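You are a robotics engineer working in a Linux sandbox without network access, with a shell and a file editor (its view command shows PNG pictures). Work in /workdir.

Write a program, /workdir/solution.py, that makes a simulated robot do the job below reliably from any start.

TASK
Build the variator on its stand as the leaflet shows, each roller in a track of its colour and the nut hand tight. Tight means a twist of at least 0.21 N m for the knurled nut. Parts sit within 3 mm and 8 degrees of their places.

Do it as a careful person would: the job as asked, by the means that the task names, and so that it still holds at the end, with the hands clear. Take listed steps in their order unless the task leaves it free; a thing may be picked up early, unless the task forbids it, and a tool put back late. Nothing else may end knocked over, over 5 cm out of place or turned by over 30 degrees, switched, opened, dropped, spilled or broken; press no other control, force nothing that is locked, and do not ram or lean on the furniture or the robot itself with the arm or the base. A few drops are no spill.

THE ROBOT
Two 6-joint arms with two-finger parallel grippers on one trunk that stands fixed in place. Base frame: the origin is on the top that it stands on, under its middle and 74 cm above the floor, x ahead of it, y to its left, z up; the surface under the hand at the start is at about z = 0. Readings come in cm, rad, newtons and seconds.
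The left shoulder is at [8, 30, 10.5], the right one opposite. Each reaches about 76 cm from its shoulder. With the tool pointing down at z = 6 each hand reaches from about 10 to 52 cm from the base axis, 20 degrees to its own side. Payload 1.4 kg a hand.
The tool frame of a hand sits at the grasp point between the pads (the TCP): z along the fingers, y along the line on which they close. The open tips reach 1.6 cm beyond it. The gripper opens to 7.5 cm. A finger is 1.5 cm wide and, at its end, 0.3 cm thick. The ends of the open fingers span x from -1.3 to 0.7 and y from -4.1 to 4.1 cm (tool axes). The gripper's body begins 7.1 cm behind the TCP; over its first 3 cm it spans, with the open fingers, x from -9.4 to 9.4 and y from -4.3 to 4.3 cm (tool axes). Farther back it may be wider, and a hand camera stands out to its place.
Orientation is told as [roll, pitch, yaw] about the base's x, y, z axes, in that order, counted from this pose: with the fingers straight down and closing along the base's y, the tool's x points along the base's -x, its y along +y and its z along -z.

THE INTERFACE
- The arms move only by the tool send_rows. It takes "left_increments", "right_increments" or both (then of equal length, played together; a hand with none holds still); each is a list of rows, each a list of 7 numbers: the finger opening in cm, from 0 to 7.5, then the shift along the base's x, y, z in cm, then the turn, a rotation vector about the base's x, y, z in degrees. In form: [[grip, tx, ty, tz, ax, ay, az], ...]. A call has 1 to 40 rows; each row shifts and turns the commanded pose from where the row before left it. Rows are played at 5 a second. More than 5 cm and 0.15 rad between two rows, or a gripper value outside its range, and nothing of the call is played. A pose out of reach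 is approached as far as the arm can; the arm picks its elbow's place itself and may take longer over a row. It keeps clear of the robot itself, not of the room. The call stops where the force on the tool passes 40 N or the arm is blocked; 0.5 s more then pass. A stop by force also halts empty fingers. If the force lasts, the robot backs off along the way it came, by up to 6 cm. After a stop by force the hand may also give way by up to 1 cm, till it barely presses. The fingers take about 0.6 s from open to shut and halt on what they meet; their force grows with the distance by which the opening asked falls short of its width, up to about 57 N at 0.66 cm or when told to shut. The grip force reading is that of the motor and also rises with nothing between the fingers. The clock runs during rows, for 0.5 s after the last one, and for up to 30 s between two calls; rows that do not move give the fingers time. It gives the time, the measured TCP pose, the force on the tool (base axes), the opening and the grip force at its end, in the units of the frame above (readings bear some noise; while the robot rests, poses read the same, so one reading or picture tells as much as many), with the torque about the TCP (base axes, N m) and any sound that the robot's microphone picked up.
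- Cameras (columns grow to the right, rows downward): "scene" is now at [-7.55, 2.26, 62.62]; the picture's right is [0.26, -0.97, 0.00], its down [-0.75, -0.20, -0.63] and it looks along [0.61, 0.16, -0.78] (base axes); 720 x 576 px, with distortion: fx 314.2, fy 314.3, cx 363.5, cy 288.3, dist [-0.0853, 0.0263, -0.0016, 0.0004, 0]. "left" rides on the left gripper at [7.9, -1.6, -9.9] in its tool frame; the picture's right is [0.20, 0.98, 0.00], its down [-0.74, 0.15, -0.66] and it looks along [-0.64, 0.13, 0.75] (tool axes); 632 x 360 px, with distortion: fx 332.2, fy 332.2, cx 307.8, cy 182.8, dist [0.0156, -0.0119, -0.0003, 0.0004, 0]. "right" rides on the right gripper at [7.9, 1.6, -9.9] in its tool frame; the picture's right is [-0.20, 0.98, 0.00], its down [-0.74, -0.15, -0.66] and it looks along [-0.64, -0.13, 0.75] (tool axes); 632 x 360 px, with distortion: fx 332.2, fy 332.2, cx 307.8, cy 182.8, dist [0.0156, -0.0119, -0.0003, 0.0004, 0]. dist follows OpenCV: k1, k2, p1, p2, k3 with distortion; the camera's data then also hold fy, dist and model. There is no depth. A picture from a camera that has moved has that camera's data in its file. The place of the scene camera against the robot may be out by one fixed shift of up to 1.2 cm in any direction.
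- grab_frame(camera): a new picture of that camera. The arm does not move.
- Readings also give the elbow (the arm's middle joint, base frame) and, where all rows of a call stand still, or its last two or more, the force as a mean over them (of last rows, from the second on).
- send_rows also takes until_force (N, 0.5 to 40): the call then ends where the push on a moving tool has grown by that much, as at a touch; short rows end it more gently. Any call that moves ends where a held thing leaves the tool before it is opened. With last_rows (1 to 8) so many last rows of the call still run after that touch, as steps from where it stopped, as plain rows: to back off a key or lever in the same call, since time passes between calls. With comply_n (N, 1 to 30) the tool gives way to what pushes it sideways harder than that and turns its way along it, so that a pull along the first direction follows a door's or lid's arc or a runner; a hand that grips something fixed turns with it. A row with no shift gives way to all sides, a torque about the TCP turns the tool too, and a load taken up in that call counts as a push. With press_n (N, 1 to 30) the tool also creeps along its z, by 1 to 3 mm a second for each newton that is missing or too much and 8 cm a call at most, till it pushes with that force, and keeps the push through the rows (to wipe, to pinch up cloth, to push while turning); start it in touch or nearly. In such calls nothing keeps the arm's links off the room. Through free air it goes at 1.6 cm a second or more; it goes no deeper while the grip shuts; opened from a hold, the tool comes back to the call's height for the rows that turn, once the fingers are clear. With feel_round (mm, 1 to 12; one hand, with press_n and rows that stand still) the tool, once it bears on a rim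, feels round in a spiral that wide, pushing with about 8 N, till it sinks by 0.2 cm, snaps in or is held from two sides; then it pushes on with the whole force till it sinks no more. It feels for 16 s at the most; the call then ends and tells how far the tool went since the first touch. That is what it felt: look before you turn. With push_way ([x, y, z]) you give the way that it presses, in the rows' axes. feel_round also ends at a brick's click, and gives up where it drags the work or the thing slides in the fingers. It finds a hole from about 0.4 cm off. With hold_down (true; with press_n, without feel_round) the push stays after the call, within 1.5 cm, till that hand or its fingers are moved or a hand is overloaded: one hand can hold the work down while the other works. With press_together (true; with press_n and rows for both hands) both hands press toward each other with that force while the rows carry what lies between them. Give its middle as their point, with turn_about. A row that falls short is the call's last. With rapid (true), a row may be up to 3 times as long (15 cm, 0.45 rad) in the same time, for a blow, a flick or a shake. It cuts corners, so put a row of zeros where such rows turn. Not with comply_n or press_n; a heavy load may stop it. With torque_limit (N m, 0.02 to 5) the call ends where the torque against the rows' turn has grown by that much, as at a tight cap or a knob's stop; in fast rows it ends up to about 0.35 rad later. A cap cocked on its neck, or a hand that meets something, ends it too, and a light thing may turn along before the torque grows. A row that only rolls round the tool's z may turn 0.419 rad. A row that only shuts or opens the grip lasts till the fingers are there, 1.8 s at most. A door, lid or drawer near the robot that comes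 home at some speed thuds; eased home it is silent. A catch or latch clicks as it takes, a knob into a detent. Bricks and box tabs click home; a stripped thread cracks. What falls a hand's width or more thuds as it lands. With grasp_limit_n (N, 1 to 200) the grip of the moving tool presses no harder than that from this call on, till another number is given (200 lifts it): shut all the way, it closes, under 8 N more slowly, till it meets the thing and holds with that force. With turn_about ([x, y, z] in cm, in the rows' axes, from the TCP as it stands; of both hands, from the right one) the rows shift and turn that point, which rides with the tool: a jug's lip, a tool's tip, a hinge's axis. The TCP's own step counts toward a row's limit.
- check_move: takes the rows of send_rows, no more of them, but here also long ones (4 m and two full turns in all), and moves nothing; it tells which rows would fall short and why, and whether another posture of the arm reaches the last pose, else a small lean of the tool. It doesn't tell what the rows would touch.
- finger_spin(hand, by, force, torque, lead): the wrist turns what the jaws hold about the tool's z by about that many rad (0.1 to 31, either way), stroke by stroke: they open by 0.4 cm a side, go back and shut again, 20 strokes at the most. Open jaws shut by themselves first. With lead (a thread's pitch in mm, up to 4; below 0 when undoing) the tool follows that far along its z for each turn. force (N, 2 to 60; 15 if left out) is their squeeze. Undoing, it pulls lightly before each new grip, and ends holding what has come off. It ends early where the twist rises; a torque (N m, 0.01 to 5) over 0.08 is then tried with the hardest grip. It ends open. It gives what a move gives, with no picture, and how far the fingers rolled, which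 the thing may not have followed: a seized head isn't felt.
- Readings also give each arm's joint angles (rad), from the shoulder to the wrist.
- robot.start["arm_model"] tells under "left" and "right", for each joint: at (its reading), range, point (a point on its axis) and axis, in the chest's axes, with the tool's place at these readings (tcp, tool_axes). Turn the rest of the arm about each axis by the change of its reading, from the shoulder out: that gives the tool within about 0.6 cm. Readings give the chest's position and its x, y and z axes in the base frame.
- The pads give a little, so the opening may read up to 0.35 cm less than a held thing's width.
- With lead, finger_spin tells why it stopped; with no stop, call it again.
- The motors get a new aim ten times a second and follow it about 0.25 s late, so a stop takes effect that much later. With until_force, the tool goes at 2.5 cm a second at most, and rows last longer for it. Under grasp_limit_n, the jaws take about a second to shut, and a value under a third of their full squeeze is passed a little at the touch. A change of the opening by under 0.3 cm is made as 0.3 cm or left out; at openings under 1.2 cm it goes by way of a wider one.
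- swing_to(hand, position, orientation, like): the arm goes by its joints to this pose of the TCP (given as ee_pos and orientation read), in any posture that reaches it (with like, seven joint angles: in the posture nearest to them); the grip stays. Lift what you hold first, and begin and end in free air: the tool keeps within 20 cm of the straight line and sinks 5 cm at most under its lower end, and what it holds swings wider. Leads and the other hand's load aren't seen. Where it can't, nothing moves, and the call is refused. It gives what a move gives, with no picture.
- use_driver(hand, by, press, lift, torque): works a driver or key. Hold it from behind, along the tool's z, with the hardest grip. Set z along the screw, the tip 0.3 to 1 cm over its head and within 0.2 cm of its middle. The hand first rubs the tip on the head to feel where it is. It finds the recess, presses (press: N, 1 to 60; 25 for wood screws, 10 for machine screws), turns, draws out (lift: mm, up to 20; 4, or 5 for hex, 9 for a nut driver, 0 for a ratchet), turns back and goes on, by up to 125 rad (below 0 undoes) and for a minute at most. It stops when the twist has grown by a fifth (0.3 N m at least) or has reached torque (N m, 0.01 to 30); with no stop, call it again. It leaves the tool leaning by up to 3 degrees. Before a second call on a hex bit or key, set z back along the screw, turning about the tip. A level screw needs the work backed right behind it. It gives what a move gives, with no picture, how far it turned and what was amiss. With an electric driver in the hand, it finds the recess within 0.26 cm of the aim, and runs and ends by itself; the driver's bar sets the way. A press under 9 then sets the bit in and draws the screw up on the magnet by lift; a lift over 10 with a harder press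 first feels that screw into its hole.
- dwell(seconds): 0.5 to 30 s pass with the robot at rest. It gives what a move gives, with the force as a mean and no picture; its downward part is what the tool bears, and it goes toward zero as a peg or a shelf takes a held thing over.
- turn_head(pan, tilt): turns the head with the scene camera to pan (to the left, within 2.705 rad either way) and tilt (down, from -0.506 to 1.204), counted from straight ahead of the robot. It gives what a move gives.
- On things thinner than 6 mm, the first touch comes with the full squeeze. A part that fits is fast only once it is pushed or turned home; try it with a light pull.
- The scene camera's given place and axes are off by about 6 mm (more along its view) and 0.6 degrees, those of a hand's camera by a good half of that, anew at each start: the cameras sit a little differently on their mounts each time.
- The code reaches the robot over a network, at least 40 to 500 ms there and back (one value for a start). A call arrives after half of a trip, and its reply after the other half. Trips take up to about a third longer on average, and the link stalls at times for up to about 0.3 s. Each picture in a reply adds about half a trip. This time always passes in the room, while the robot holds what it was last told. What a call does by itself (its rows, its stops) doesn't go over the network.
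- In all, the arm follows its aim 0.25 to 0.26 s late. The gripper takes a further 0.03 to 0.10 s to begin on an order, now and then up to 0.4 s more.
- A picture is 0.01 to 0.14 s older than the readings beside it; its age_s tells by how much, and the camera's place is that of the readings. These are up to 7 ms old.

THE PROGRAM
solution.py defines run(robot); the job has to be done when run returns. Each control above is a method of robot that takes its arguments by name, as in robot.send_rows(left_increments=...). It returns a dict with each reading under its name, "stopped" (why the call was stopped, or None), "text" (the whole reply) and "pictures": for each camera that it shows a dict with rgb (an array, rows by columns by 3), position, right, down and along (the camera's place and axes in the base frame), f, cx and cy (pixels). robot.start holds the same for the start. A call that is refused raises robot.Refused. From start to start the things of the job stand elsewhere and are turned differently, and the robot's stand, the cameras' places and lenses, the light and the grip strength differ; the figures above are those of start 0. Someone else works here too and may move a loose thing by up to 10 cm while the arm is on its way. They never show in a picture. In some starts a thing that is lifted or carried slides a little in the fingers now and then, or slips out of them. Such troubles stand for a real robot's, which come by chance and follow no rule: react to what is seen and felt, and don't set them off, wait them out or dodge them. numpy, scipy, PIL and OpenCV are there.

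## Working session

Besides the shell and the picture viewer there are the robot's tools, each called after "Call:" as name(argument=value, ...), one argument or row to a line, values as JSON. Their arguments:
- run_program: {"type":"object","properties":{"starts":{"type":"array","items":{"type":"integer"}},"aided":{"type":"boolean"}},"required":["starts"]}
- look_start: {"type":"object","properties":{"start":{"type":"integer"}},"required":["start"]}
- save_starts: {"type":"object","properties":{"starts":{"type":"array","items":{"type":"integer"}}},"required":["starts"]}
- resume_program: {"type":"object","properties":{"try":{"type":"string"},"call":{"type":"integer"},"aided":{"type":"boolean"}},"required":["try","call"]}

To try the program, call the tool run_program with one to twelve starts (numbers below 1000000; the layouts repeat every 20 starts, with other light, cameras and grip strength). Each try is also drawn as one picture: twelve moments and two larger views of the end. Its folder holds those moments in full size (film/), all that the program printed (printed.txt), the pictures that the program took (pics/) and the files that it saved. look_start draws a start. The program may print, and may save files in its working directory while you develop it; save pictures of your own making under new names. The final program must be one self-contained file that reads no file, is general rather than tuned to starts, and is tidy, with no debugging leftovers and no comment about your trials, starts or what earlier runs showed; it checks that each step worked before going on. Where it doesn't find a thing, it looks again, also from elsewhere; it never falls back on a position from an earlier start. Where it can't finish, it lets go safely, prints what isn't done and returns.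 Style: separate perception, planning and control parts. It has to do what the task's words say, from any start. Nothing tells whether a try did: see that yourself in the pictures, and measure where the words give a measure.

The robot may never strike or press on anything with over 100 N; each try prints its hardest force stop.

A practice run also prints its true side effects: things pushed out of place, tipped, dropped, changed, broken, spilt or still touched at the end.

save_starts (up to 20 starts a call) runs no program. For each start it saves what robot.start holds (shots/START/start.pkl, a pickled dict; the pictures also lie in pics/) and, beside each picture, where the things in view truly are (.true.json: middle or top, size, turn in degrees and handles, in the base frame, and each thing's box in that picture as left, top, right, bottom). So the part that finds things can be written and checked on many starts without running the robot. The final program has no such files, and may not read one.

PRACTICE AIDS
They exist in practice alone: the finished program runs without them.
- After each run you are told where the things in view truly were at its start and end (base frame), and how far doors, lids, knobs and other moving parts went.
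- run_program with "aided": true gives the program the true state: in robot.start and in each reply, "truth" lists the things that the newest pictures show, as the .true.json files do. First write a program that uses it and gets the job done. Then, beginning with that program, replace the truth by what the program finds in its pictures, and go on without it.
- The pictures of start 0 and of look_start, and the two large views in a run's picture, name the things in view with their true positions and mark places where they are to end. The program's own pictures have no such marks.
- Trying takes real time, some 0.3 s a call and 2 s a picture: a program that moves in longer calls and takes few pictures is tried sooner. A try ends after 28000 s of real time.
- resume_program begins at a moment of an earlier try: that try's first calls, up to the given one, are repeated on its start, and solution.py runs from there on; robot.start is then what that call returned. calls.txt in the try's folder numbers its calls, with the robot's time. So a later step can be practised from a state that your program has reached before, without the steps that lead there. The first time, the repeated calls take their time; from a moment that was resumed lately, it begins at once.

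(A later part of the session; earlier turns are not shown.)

```bash
cd /workdir/dev; wc -l src/*.py; cat src/a_geometry.py src/b_shapes.py
```

```text
   115 src/a_geometry.py
   305 src/b_shapes.py
   207 src/c_fitting.py
   118 src/d_sighting.py
   115 src/e_survey.py
   116 src/f_armmodel.py
   396 src/g_planning.py
   160 src/h_arm.py
   297 src/i_cell.py
   310 src/j_job.py
  2139 total
"""Builds the variator on its stand in the order of the leaflet.

Each part is found by fitting its shape to the edges in the hand cameras' pictures, gripped, looked at between the
fingers, lowered into its seat and seen to sit there before the next one is fetched.

Lengths are in cm, angles in rad. A pose is a 4 x 4 matrix. The file has five parts:
geometry, the shapes of the things, perception, planning and control; the job itself is last.
"""
from contextlib import suppress
from dataclasses import dataclass, field
from functools import cached_property
from itertools import product

import cv2
import numpy as np
from numpy import pi, radians
from numpy.linalg import inv, norm
from scipy.optimize import least_squares
from scipy.spatial import ConvexHull
from scipy.spatial.transform import Rotation

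SIDES = ("left", "right")


class Setback(Exception):
    """Something did not work; it may on another attempt."""


class OutOfReach(Setback):
    """The arm cannot take a pose."""


class Trouble(Exception):
    """A step cannot be finished."""


# ======================================================================================
# Geometry
# ======================================================================================

UP = np.array([0.0, 0.0, 1.0])


def pose_of(turn=np.eye(3), at=(0, 0, 0)):
    pose = np.eye(4)
    pose[:3, :3], pose[:3, 3] = turn, at
    return pose


def shift(*at):
    return pose_of(at=np.hstack(at))


def turn(*vector):
    return pose_of(Rotation.from_rotvec(np.hstack(vector)).as_matrix())


def spin(angle):
    return turn(0, 0, angle)


def apply(pose, points):
    return np.asarray(points) @ pose[:3, :3].T + pose[:3, 3]


def moved(pose, step, about=(0, 0, 0)):
    """The pose shifted by step[:3] and turned by step[3:] about its own point `about`."""
    pivot = apply(pose, about)
    return shift(pivot + step[:3]) @ turn(step[3:]) @ shift(-pivot) @ pose


def step_between(start, end, about=(0, 0, 0)):
    """The step for which moved(start, step, about) is `end`."""
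    rotation = Rotation.from_matrix(end[:3, :3] @ start[:3, :3].T).as_rotvec()
    return np.r_[apply(end, about) - apply(start, about), rotation]


def unit(vector):
    return vector / norm(vector)


def heading(vector):
    return np.arctan2(vector[1], vector[0])


def wrap(angle, period=2 * pi):
    return (angle + period / 2) % period - period / 2


def tilt_of(pose):
    return np.arccos(np.clip(pose[2, 2], -1, 1))


def levelled(pose, about):
    """The pose turned about its point `about` till the axis that is nearest to plumb is so."""
    axis = pose[:3, np.abs(pose[2, :3]).argmax()]
    angle = np.arccos(min(abs(axis[2]), 1))
    return moved(pose, np.r_[0, 0, 0, np.cross(axis * np.sign(axis[2]), UP) / np.sinc(angle / pi)], about)


def off_segment(points, start, end):
    """The distance of each point from the straight piece between start and end."""
    along = ((points - start) * (end - start)).sum(-1) / ((end - start) ** 2).sum(-1)
    return norm(points - start - np.clip(along, 0, 1)[..., None] * (end - start), axis=-1)


def angles(count, period=2 * pi):
    return np.arange(count) * period / count


def grid(reach, step, axes=np.eye(3)[:2]):
    """Shifts that cover a disc in the plane of the two axes."""
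    line = np.arange(-round(reach / step), round(reach / step) + 1) * step
    flat = np.array(list(product(line, line)))
    return flat[norm(flat, axis=1) <= reach + step / 2] @ axes


# ======================================================================================
# Shapes of the parts and of the gripper
# ======================================================================================

SKIN = 0.03  # solids are this much smaller than their edges, which so stay in sight


def arc(radius, z, spacing, start=0.0, end=2 * pi):
    """Points and tangents along a level arc."""
    count = max(2, round(radius * (end - start) / spacing))
    a = start + (np.arange(count) + 0.5) / count * (end - start)
    return np.c_[radius * np.cos(a), radius * np.sin(a), z + 0 * a, -np.sin(a), np.cos(a), 0 * a]


def chain(corners, spacing):
    """Points and tangents along straight edges."""
    rows = []
    corners = np.array(corners, float)
    for a, b in zip(corners, corners[1:]):
        count = max(1, round(norm(b - a) / spacing))
        rows += [np.r_[a + (k + 0.5) / count * (b - a), (b - a) / norm(b - a)] for k in range(count)]
    return np.array(rows)


def mirrored(*edges):
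    edges = np.vstack(edges)
    return np.vstack([edges, edges * [1, -1, 1, 1, -1, 1]])


def placed(pose, edges):
    return np.c_[apply(pose, edges[:, :3]), edges[:, 3:] @ pose[:3, :3].T]


def repeated(edges, count, start=0.0):
    return np.vstack([placed(spin(start + a), edges) for a in angles(count)])


def sector(points, count, start=0.0):
    """Distance along and beside the nearest of `count` spokes."""
    x, y = points[..., 0], points[..., 1]
    a = wrap(np.arctan2(y, x) - start, 2 * pi / count)
    radius = np.hypot(x, y)
    return radius * np.cos(a), np.abs(radius * np.sin(a))


def within(values, low, high):
    return (values > low + SKIN) & (values < high - SKIN)


def tube(points, inner, outer, bottom, top):
    radius = np.hypot(points[..., 0], points[..., 1])
    return within(radius, inner, outer) & within(points[..., 2], bottom, top)


@dataclass
class Colour:
    """Red against green and yellow against blue, as log ratios; lightness is counted from the mat's."""
    tint: tuple
    width: float
    darkest: float = -9.0
    lightest: float = 9.0

    def likeness(self, colours, shade=0.0):
        off = ((colours[..., :2] - np.float32(self.tint)) ** 2).sum(-1) / self.width ** 2
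        beyond = np.clip(colours[..., 2], self.darkest - shade, self.lightest + shade) - colours[..., 2]
        return np.exp(-off / 2 - (beyond / 0.15) ** 2)


MAT, WOOD = Colour((-0.25, 0.03), 0.08), Colour((0.16, 0.37), 0.07)
RED, BLUE = Colour((0.85, 0.5), 0.25), Colour((-0.31, -0.7), 0.25)
BRASS, GOLD = Colour((0.12, 0.61), 0.09), Colour((0.25, 1.1), 0.22)
SLATE, STEEL = Colour((-0.04, -0.09), 0.06), Colour((0.02, 0.08), 0.1, lightest=0.4)
WHITE = Colour((0.03, 0.1), 0.1, darkest=0.25)


class Shape:
    """A part as sharp edges, round walls (radius, bottom, top) and a test for its inside.

    These three are given with the round walls about z; `frame` turns them into the part's axes.
    The colour is looked for all over the part or, if its walls mirror what is around, at the points of `face`.
    """

    def __init__(self, colour, edges, walls, solid, frame=np.eye(4), face=None):
        self.colour, self.edges, self.walls, self.solid, self.frame = colour, np.vstack(edges), walls, solid, frame
        rings = [arc(radius, z, 0.3) for radius, bottom, top in walls for z in np.arange(top, bottom, -0.4)]
        self.cloud = apply(frame, np.vstack([self.edges] + rings)[:, :3])
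        self.middle = np.array([0, 0, (self.cloud[:, 2].min() + self.cloud[:, 2].max()) / 2])
        self.half_height = np.ptp(self.cloud[:, 2]) / 2
        self.radius = norm(self.cloud - self.middle, axis=1).max()
        lattice = self.middle + self.radius * np.array(list(product(np.linspace(-1, 1, 20), repeat=3)))
        flesh = apply(frame, lattice[solid(lattice)] if face is None else face)
        self.flesh = flesh[::len(flesh) // 90 + 1]

    def outline(self, eye):
        """The edges together with the outlines of the round walls as seen from `eye`."""
        eye = apply(self.frame.T, eye)
        rows = [self.edges]
        for (radius, bottom, top), side in product(self.walls, (1, -1)):
            a = heading(eye) + side * np.arccos(min(radius / (norm(eye[:2]) + 1e-9), 1))
            x, y = radius * np.cos(a), radius * np.sin(a)
            rows.append(chain([(x, y, bottom), (x, y, top)], 0.2))
        return placed(self.frame, np.vstack(rows))

    def hides(self, points, eye):
        """Which of the points lie behind this shape."""
        ways = eye - points
        ways /= norm(ways, axis=1)[:, None]
        nearest = np.einsum("ij,ij->i", self.middle - points, ways)
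        half = self.radius ** 2 - norm(self.middle - points, axis=1) ** 2 + nearest ** 2
        met = np.flatnonzero(half > 0)
        first = np.maximum(nearest[met] - np.sqrt(half[met]), 0.15)
        along = first[:, None] + np.arange(0, 2 * self.radius, 0.09)
        hidden = np.zeros(len(points), bool)
        hidden[met] = self.solid(apply(self.frame.T, points[met, None] + along[..., None] * ways[met, None])).any(1)
        return hidden


def stand_shape():
    def solid(p):
        return (tube(p, -1, 7.5, 0, 1.7) | tube(p, -1, 7.1, 0, 2.14) | tube(p, -1, 1.83, 0, 3.0)
                | tube(p, -1, 0.72, 0, 8.2) | tube(p, -1, 0.58, 0, 9.15))
    edges = [arc(7.5, 1.7, 0.55), arc(7.1, 2.14, 0.55), arc(1.83, 3.0, 0.25), arc(0.49, 9.25, 0.15)]
    return Shape(SLATE, edges, [(0.72, 3.1, 8.0), (0.61, 8.4, 9.1)], solid)


def bush_shape():
    edges = [arc(1.14, 4.0, 0.2), arc(0.78, 3.95, 0.2), arc(1.19, 0.03, 0.2)]
    return Shape(STEEL, edges, [(1.2, 0.1, 3.9)], lambda p: tube(p, 0.78, 1.19, 0, 3.95),
                 face=arc(0.98, 4.0, 0.3)[:, :3])


def pulley_shape():
    """Ribs at 0, 120 and 240 degrees; tracks at 30 degrees and every 60 from there."""
    def solid(p):
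        along, beside = sector(p, 3)
        out, across = sector(p, 6, pi / 6)
        return (tube(p, 1.2, 5.62, 0.6, 1.04) | tube(p, 4.89, 5.2, 0.6, 3.44) | tube(p, 1.2, 1.7, 0, 2.76)
                | within(along, 4.05, 5.11) & within(beside, -1, 0.19) & within(p[..., 2], 1, 4.9)
                | within(out, 1.6, 4.9) & within(across, 0.8, 1.04) & within(p[..., 2], 1, 2.21)
                | within(out, 3.4, 4.9) & within(across, -1, 0.9) & within(p[..., 2], 1, out - 2.6))
    rib = mirrored(chain([(4.05, 0.19, 3.5), (4.05, 0.19, 4.9), (5.11, 0.19, 4.9), (5.11, 0.19, 3.5)], 0.28))
    track = mirrored(chain([(2.1, 0.8, 2.21), (4.6, 0.8, 2.21)], 0.4),
                     chain([(2.1, 1.04, 2.21), (4.6, 1.04, 2.21)], 0.4),
                     chain([(4.12, 0, 1.66), (4.12, 0.75, 1.66)], 0.4),
                     chain([(4.87, 0, 2.43), (4.87, 0.75, 2.43)], 0.4))
    edges = [arc(5.64, 1.04, 0.6), arc(5.2, 3.44, 0.45), arc(4.89, 3.44, 0.45), arc(1.7, 2.76, 0.3),
             arc(1.2, 2.76, 0.3), repeated(rib, 3), repeated(track, 6, pi / 6)]
    return Shape(STEEL, edges, [], solid)


def plate_shape():
    """Notches at 0, 120 and 240 degrees, each in a level land between the sloping ramps."""
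    def solid(p):
        along, beside = sector(p, 3)
        ramp = np.interp(np.hypot(along, beside), [1.8, 4.65], [1.6, 0.34])
        top = np.maximum(ramp, 1.6 - 2.2 * np.maximum(beside - 1.05, 0))
        notch = (along > 3.44) & (beside < 0.7)
        return tube(p, 0.735, 1.38, 1.4, 2.6) | tube(p, 0.735, 4.58, top - 0.35, top) & ~notch
    notch = mirrored(chain([(3.48, 0, 1.61), (3.48, 0.66, 1.61), (4.55, 0.66, 1.61)], 0.17))
    rim = arc(4.65, 0.34, 0.25, 0.42, 2 * pi / 3 - 0.42)
    edges = [arc(1.38, 2.6, 0.22), arc(0.735, 2.55, 0.18), arc(1.38, 1.61, 0.28),
             repeated(notch, 3), repeated(rim, 3)]
    return Shape(BRASS, edges, [(1.38, 1.75, 2.55)], solid)


def roller_shape(colour):
    """Its axis is y, and its origin its middle."""
    edges = [arc(r, z, 0.2) for r in (0.95, 0.73, 0.436) for z in (-0.75, 0.75)]
    return Shape(colour, edges, [(1.0, -0.65, 0.65)], lambda p: tube(p, -1, 0.97, -0.75, 0.75), turn(pi / 2, 0, 0))


def slide_shape():
    """A head on a narrower stem; the slot opens toward +x."""
    def solid(p):
        x, y, z = p[..., 0], np.abs(p[..., 1]), p[..., 2]
        body = within(y, -1, 0.64) & within(z, 0, 1.5) | within(y, -1, 0.95) & within(z, 0.62, 1.5)
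        return within(x, -0.6, 0.6) & body & ~((y < 0.232 + SKIN) & (x > -0.175 - SKIN))
    edges = [chain([(-0.6, 0, z), (-0.6, y, z), (0.6, y, z), (0.6, 0.232, z), (-0.175, 0.232, z),
                    (-0.175, 0, z)], 0.18) for y, z in ((0.95, 1.5), (0.64, 0))]
    edges += [chain([(x, 0.95, 1.5), (x, 0.95, 0.62), (x, 0.64, 0.62), (x, 0.64, 0)], 0.18) for x in (-0.6, 0.6)]
    edges += [chain([(-0.6, 0.95, 0.62), (0.6, 0.95, 0.62)], 0.18), chain([(0.6, 0.232, 0), (0.6, 0.232, 1.5)], 0.18)]
    return Shape(WHITE, [mirrored(*edges)], [], solid)


def nut_shape():
    edges = [arc(1.53, 1.5, 0.22), arc(0.62, 1.47, 0.16), arc(1.55, 0.3, 0.22)]
    return Shape(GOLD, edges, [(1.58, 0.4, 1.4)], lambda p: tube(p, 0.62, 1.55, 0.3, 1.47))


STAND, BUSH, PULLEY, PLATE = stand_shape(), bush_shape(), pulley_shape(), plate_shape()
ROLLERS = RED_ROLLER, BLUE_ROLLER = roller_shape(RED), roller_shape(BLUE)
SLIDE, NUT = slide_shape(), nut_shape()


class Assembly:
    """The stand and the parts on it as one shape; `pieces` are (shape, pose in the stand's frame)."""

    middle = np.array([0.0, 0.0, 5.0])

    def __init__(self, pieces):
        self.pieces = pieces
        self.cloud = np.vstack([apply(pose, shape.cloud) for shape, pose in pieces])

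    def outline(self, eye):
        return np.vstack([placed(pose, shape.outline(apply(inv(pose), eye))) for shape, pose in self.pieces])

    def overlap(self, shape, pose):
        """The share of the shape at this pose that would be inside the assembly."""
        points = apply(pose, shape.flesh)
        return np.any([piece.solid(apply(inv(place @ piece.frame), points)) for piece, place in self.pieces], 0).mean()

    def hides(self, points, eye):
        hidden = np.zeros(len(points), bool)
        for shape, pose in self.pieces[::-1]:
            hidden[~hidden] = shape.hides(apply(inv(pose), points[~hidden]), apply(inv(pose), eye))
        return hidden


FINGERTIP = np.array([0, 0, 1.55])
FINGER_BACK = [(0.55, 0.01, 1.5), (0.55, 0.28, 1.5), (0.56, 0.75, -1.2), (0.56, 2.38, -5.08)]
FINGER_BLADE = [(0.55, 0.01, 1.5), (-0.58, 0.03, 1.55), (-1.83, 0.03, 0.12), (-3.23, 0.13, -1.4), (-5.2, 0.26, -3.6)]
# Sections through a finger: z, the far x (the near one is 0.58), the inner and the outer y.
FINGER_SECTIONS = [(1.55, -0.6, 0, 0.28), (-1.2, -3.1, 0.1, 0.75), (-5.1, -6.7, 0.3, 2.4), (-7.1, -8.6, 0.3, 2.7)]
PALM = np.array([*product((-9.4, 9.4), (-4.4, 4.4), (-7.1, -16)), *product([11.5], (-3.5, 3.5), (-9.5, -13))])


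class Gripper:
    """The fingers at one opening and the body behind them, as convex pieces in the tool frame."""

    middle = np.zeros(3)

    def __init__(self, opening):
        self.opening = opening
        rings = [np.array([(x, y + opening / 2, z) for x in (far, 0.58) for y in (inner, outer)])
                 for z, far, inner, outer in FINGER_SECTIONS]
        self.pieces = [np.vstack(pair) * [1, side, 1] for pair in zip(rings, rings[1:]) for side in (1, -1)] + [PALM]
        self.corners = np.vstack(self.pieces)

    @cached_property
    def faces(self):
        return [np.unique(ConvexHull(piece).equations.round(4), axis=0) for piece in self.pieces]

    def clearance(self, points):
        """Roughly the least distance to the points; below 0 where one is inside."""
        return min(((points @ f[:, :3].T + f[:, 3]).max(1).min(initial=9) for f in self.faces))

    def hides(self, points, eye, margin=0.06):
        hidden = np.zeros(len(points), bool)
        ways = eye - points
        points = points + 0.25 * ways / norm(ways, axis=1)[:, None]
        for faces in self.faces[:-1]:
            here = points @ faces[:, :3].T + faces[:, 3] - margin
            there = faces[:, :3] @ eye + faces[:, 3] - margin
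            cut = here / (here - there + 1e-12)
            enter = np.where(here > 0, np.where(there > 0, 2, cut), 0).max(1)
            hidden |= enter < np.where(there > 0, cut, 1).min(1)
        return hidden

    def outline(self, eye):
        rows = []
        for side in (1, -1):
            edges = [chain(FINGER_BACK[:2], 0.09), chain(FINGER_BACK[1:], 0.2)]
            if self.opening / 2 - side * eye[1] > 0.6:
                edges.append(chain(FINGER_BLADE, 0.28))
            rows.append((np.vstack(edges) + [0, self.opening / 2, 0, 0, 0, 0]) * [1, side, 1, 1, side, 1])
        return np.vstack(rows)


@dataclass(eq=False)
class Kind:
    """How a kind of part may lie about and how it is held. Upright, its z points up."""
    name: str
    shape: Shape
    width: float  # between the fingers
    floor: float  # the height on the part down to which the fingers reach
    headings: np.ndarray  # of the gripper in the part's frame; at 0 it closes along y
    attitudes: list  # the ways in which it may be found lying


def tilted(tilts, count):
    return [spin(a) @ turn(0, radians(tilt), 0) @ spin(-a) for tilt in tilts for a in angles(count)]


def attitudes(rests, yaws):
    return [spin(a) @ rest for rest in rests for a in yaws]


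LEVEL = [np.eye(4)]
ON_EACH_FACE = LEVEL + tilted([90], 4) + [turn(pi, 0, 0)]
ON_HEAD_AND_STEM = [turn(radians(tilt), 0, 0) for tilt in (-58, 58)]
ON_TREAD_OR_END = attitudes(LEVEL, angles(12, pi)) + [turn(pi / 2, 0, 0)]
COCKED = attitudes([turn(radians(tilt), 0, 0) for tilt in (22, 45)], angles(24))  # a roller on a track's wall
KINDS = {kind.name: kind for kind in (
    Kind("bush", BUSH, 2.4, 2.6, angles(12), LEVEL + tilted([90], 24)),
    Kind("pulley", PULLEY, 3.4, 2.05, angles(6) + pi / 3,
         [t @ spin(a) for t in LEVEL + tilted([7], 6) + tilted([14], 10) for a in angles(12, 2 * pi / 3)]),
    Kind("red roller", RED_ROLLER, 1.5, 0.25, angles(2), ON_TREAD_OR_END),
    Kind("blue roller", BLUE_ROLLER, 1.5, 0.25, angles(2), ON_TREAD_OR_END),
    Kind("ramp plate", PLATE, 2.76, 1.75, angles(12),
         [t @ spin(a) for t in LEVEL + tilted([9], 8) for a in angles(12, 2 * pi / 3)]),
    Kind("slide piece", SLIDE, 1.9, 0.75, angles(2), attitudes(ON_EACH_FACE + ON_HEAD_AND_STEM, angles(24))),
    Kind("nut", NUT, 3.2, 0.45, angles(12), LEVEL + tilted([15, 30, 45], 10) + tilted([90], 24)),
)}
```

```bash
cd /workdir/dev; cat src/f_armmodel.py src/h_arm.py
```

```text
# ======================================================================================
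# Planning: the arm's kinematics and their calibration
# ======================================================================================

DOWN = pose_of(np.diag([-1.0, 1.0, -1.0]))  # the tool pointing down, its camera on the -x side
MOVING = [0, 1, 3, 4, 5, 6]  # of the seven joint readings
CRUISE = 10.4  # the hand and what it carries pass over the shaft at this height
ROOM = 0.04  # the joints keep this far from their limits
WRIST = 5.2  # the wrist's motors reach this far from their axes
HEAD_POST = np.array([(-2.5, 0, 0), (-2.5, 0, 60)])
HAND_BALLS = np.array([(7.6, -1.6, -12, 1.6), (-2.4, 0, -1, 4.3), (-0.7, 4.9, -6.2, 1.7), (-0.7, -4.9, -6.2, 1.7)])


class ArmModel:
    """Turns joint readings into tool poses, both as the robot reads them and as they truly are."""

    # Errors: joint zeros (6), sag of the joints under load (6), the base (5), the hand (6).
    USUAL = np.r_[np.zeros(9), radians([0.6, 0.6]), np.zeros(12)]
    DOUBT = np.r_[radians([1.2] + [2.3] * 5), radians([0.01] + [0.5] * 4 + [0.1]),
                  [1.2, 1.2, 0.3], radians([0.8, 0.8]), [0.07] * 3, radians([0.25] * 3)]

    def __init__(self, start, side):
        model, chest = start["arm_model"][side], np.array(start["chest position"])
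        self.axes = np.array(model["axis"], float)[MOVING]
        self.axes /= norm(self.axes, axis=1)[:, None]
        self.points = np.array(model["point"])[MOVING] + chest
        self.zero, self.limits = np.array(model["at"])[MOVING], np.array(model["range"])[MOVING]
        self.home = pose_of(Rotation.from_matrix(np.transpose(model["tool_axes"])).as_matrix(), model["tcp"] + chest)
        self.limits[0, 1], self.limits[2, 0] = 1.35, 0.45  # off the other arm, and with the elbow bent
        self.base = self.points[0] * [1, 1, 0]
        self.balls = HAND_BALLS * [1, np.sign(self.base[1]), 1, 1]  # around the hand: x, y, z and radius
        self.barred = []  # postures that the robot would not take
        self.wall = -np.inf  # its y
        self.cruise = CRUISE
        self.errors = self.USUAL.copy()

    def _chain(self, joints):
        """The tool poses, and each joint's axis and a point on it, for rows of joint angles."""
        total = np.tile(np.eye(4), (len(joints), 1, 1))
        axes, points = [], []
        for axis, point, angle in zip(self.axes, self.points, (joints - self.zero).T):
            axes.append(total[:, :3, :3] @ axis)
            points.append(total[:, :3, :3] @ point + total[:, :3, 3])
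            link = np.tile(np.eye(4), (len(joints), 1, 1))
            link[:, :3, :3] = Rotation.from_rotvec(angle[:, None] * axis).as_matrix()
            link[:, :3, 3] = point - link[:, :3, :3] @ point
            total = total @ link
        return total @ self.home, np.stack(axes, 1), np.stack(points, 1)

    def read_poses(self, joints):
        return self._chain(np.atleast_2d(joints))[0]

    def true_poses(self, joints):
        joints, errors = np.atleast_2d(joints), self.errors
        poses, axes, points = self._chain(joints)
        weight = poses[:, :3, 3] - 12 * poses[:, :3, 2]
        load = (np.cross(weight[:, None] - points, -UP) * axes).sum(-1) / 30
        base = moved(np.eye(4), np.r_[errors[12:17], 0], self.base)
        return base @ self._chain(joints + errors[:6] + errors[6:12] * load)[0] @ moved(np.eye(4), errors[17:])

    def room(self, joints, margin=0.3):
        """How far (rad) each posture is within the arm's limits; ROOM with the hand `margin` off robot and wall."""
        poses, _, points = self._chain(joints)
        balls = self.balls[:, :3] @ poses[:, :3, :3].transpose(0, 2, 1) + poses[:, None, :3, 3]
        rods = (self.base, self.base + 11 * UP, 5.6), (points[:, 1:2], points[:, 2:3], 4.9), (*HEAD_POST, 4.0)
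        off_robot = [off_segment(balls, start, end) - radius - self.balls[:, 3] for start, end, radius in rods]
        off_wall = np.c_[points[:, 3:, 1] - WRIST, poses[:, 1, :3] @ PALM.T + poses[:, 1, 3:]] - self.wall
        gaps = np.hstack([*off_robot, off_wall])
        return np.column_stack([joints - self.limits[:, 0], self.limits[:, 1] - joints, ROOM + (gaps - margin) / 30,
                                *(norm(joints - barred, axis=1) - 0.08 for barred in self.barred)]).min(1)

    def solve(self, goals, guess=None, poses_of=None, margin=0.3):
        """Joint readings for these true poses, and the room that each has; it is -1 where there are none."""
        goals, poses_of = np.reshape(goals, (-1, 4, 4)), poses_of or self.true_poses
        joints = self._guess(goals) if guess is None else np.tile(guess, (len(goals), 1))
        todo = np.arange(len(goals))
        for _ in range(16):
            poses = poses_of(joints[todo])
            rotation = Rotation.from_matrix(goals[todo, :3, :3] @ poses[:, :3, :3].transpose(0, 2, 1))
            miss = np.c_[goals[todo, :3, 3] - poses[:, :3, 3], rotation.as_rotvec()]
            off = norm(miss, axis=1) > 3e-4
            todo, miss = todo[off], miss[off]
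            if not len(todo):
                break
            poses, axes, points = self._chain(joints[todo])
            rows = np.concatenate([np.cross(axes, poses[:, None, :3, 3] - points), axes], -1)
            step = np.linalg.solve(rows @ rows.transpose(0, 2, 1) + 1e-6 * np.eye(6), rows @ miss[..., None])[..., 0]
            joints[todo] += step / np.maximum(1, np.abs(step).max(1, keepdims=True) / 0.5)
        room = self.room(joints, margin)
        room[todo] = -1
        return joints, room

    def _guess(self, goals):
        wrists = goals[:, :3, 3] - 16.6 * goals[:, :3, 2] - 4.4 * goals[:, :3, 0] - self.base
        joints = np.tile([0, 0.2, 1.8, 1.2, pi / 2, 0], (len(goals), 1))
        joints[:, 0] = heading(wrists.T) * np.sign(self.axes[0, 2])
        change = self.read_poses(joints)[:, :3, :3].transpose(0, 2, 1) @ goals[:, :3, :3]
        roll = np.arctan2(change[:, 1, 0] - change[:, 0, 1], change[:, 0, 0] + change[:, 1, 1])
        joints[:, 5] = roll * np.sign(self.axes[5] @ self.home[:3, 2])
        return joints

    def calibrate(self, joints, seen, stand):
        """Fits the errors so that the stand, seen at these poses in the tool frame, is upright at `stand`.

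        Returns how far each view still disagrees, as a multiple of its usual scatter.
        """
        def misses(scaled):
            self.errors = self.USUAL + scaled * self.DOUBT
            stands = self.true_poses(joints) @ seen
            return np.c_[((stands @ np.r_[STAND.middle, 1])[:, :3] - apply(stand, STAND.middle)) / 0.06,
                         stands[:, :2, 2] / radians(0.25)]
        scaled = (self.errors - self.USUAL) / self.DOUBT
        scaled = least_squares(lambda x: np.r_[np.arcsinh(misses(x)).ravel(), x], scaled).x
        return np.abs(misses(scaled)).max(1)


# ======================================================================================
# Control: one arm
# ======================================================================================

FRICTION = np.array([2.2, 3.6, 4.2, 2.8, 2.4, 2.4]) * 1e-3  # how far each joint trails its command


class Arm:
    """Moves a hand to true poses, making up for the joints' errors and friction."""

    def __init__(self, robot, side):
        self.robot, self.side = robot, side
        self.model = ArmModel(robot.start, side)
        self._read(robot.start)
        self._restart()
        self.order = OPEN  # the opening that the fingers are told
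        self.load = None
        first = Picture(robot.start["pictures"][side])
        first.gripper = Gripper(self.width)
        self.read_mount = inv(self.read_pose) @ first.pose
        self.mount = sight_fingers([first], self.read_mount)

    def _read(self, reply):
        rotation = Rotation.from_euler("xyz", reply[f"{self.side}_orientation"]).as_matrix()
        self.read_pose = pose_of(rotation, reply[f"{self.side}_ee_pos"]) @ DOWN
        guess = np.array(reply[f"{self.side}_joint angles"])[MOVING]
        self.joints = self.model.solve(self.read_pose, guess, self.model.read_poses)[0][0]
        self.width = reply[f"{self.side}_grip_width"]
        self.reply = reply

    def _restart(self):
        """Takes the command to be where the hand is, as it is after a stop or a move of the robot's own."""
        self.wanted, self.command = self.joints.copy(), self.joints.copy()
        self.way = np.zeros(6)  # the side of its friction on which each joint is driven

    @property
    def pose(self):
        return self.model.true_poses(self.joints)[0]

    @property
    def aim(self):
        """The pose that the hand is driven to."""
        return self.model.true_poses(self.wanted)[0]

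    def look(self):
        """A picture from the hand's camera, at its true pose."""
        picture = Picture(self.robot.grab_frame(camera=self.side)["pictures"][self.side])
        picture.read_pose, picture.read_mount = picture.pose, inv(self.read_pose) @ picture.pose
        picture.gripper = Gripper(self.width)
        self.place_picture(picture)
        return picture

    def place_picture(self, picture):
        picture.joints = self.model.solve(picture.read_pose @ inv(self.read_mount), self.joints,
                                          self.model.read_poses)[0][0]
        picture.tool = self.model.true_poses(picture.joints)[0]
        picture.pose = picture.tool @ self.mount
        picture.screens = {picture.gripper: picture.tool}

    def play(self, path, hold=1, free=True, **options):
        """Drives the joints through the rows of `path`. `free` says that the hand ends out of touch."""
        slack = self.command - self.wanted - FRICTION * self.way
        commands = [self.command]
        for joints in path:
            change = joints - self.wanted
            self.way = np.where(np.abs(change) > 3e-4, np.sign(change), self.way)
            self.wanted = joints
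            commands.append(joints + slack + FRICTION * self.way)
        poses = self.model.read_poses(np.array(commands + commands[-1:] * hold))
        steps = [step_between(a, b) for a, b in zip(poses, poses[1:])]
        rows = [[float(self.order), *step[:3].tolist(), *np.degrees(step[3:]).tolist()] for step in steps]
        self.command = commands[-1]
        for first in range(0, len(rows), 40):
            try:
                self._send(rows[first:first + 40], options)
            except Setback:
                self._restart()
                raise
        if free:
            self.wanted = self.joints.copy()

    def _send(self, rows, options):
        try:
            self._read(self.robot.send_rows(**{f"{self.side}_increments": rows}, **options))
        except self.robot.Refused as refusal:
            raise Setback(f"a move of the {self.side} arm was refused: {refusal}") from None
        if self.reply["stopped"]:
            raise Setback(f"the {self.side} arm stopped: {self.reply['stopped']}")
        if "out of reach" in self.reply["text"]:
            note('   SHORT', self.joints, [l for l in self.reply['text'].splitlines() if 'out of reach' in l])  # DEBUG
            self.model.barred += [self.joints, self.wanted]
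            raise OutOfReach(f"the {self.side} arm fell short")

    def follow(self, poses, **options):
        joints, room = self.model.solve(poses)
        if room.min() < -0.1:
            raise OutOfReach(f"the {self.side} arm cannot reach that far")
        self.play(joints, **options)

    def line(self, goal, pace=0.6, **options):
        """A straight move at `pace` cm a row."""
        start = self.aim
        step = step_between(start, goal, FINGERTIP)
        count = int(max(norm(step[:3]) / pace, norm(step[3:]) / 0.08)) + 1
        self.follow([moved(start, step * (k + 1) / count, FINGERTIP) for k in range(count)], **options)

    def miss(self, goal):
        return step_between(goal, self.pose, FINGERTIP)

    def settle(self, goal, tolerance, tries):
        """Corrects until the fingertips read within `tolerance` of the goal across, and thrice that in height."""
        for count in range(tries):
            miss = self.miss(goal)
            if norm(miss[:3] * [1, 1, 1 / 3]) < tolerance and norm(miss[3:]) < radians(0.6):
                break
            if count > 1 and norm(miss[:3]) > 0.75:
                raise Setback(f"something is in the way of the {self.side} hand")
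            self.line(goal, 0.4)

    def lower(self, goal, beyond=0.45):
        """Goes straight down till it presses lightly on something; returns how it misses `goal` then."""
        height = self.miss(goal)[2]
        while height > -beyond:
            height = max(height - 1.2, -beyond)
            self.line(shift(0, 0, height) @ goal, 0.2, free=False)
            note('    lower', height, self.miss(goal) * DEG, self.reply[self.side + '_ft_force'])  # DEBUG
            if self.miss(goal)[2] > height + 0.6:
                break
        return self.miss(goal)

    def fingers(self, opening, force=200):
        self.order = opening
        self.play([], hold=2, free=False, grasp_limit_n=force)

    def holds(self):
        return self.load is not None and -0.6 < self.width - self.load.width < 0.4

    def rise(self):
        rows = climb(self.model, self.wanted, self.width, self.load)
        if len(rows) > 1:
            self.play([row for a, b in zip(rows, rows[1:]) for row in sweep(self.model, a, b)])

    def let_go(self):
        """Stops pressing, opens a little and rises."""
        self.line(self.pose, hold=0, free=False)
        self.fingers(min(self.width + 0.7, OPEN))
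        self.load = None
        self.rise()

    def twist(self, poses, torque):
        """Follows the poses unless the twist against them grows by `torque`; says whether it did."""
        try:
            self.follow(poses, free=False, torque_limit=torque)
        except Setback:
            if "torque" not in str(self.reply["stopped"]):
                raise
            return True
        return False
```

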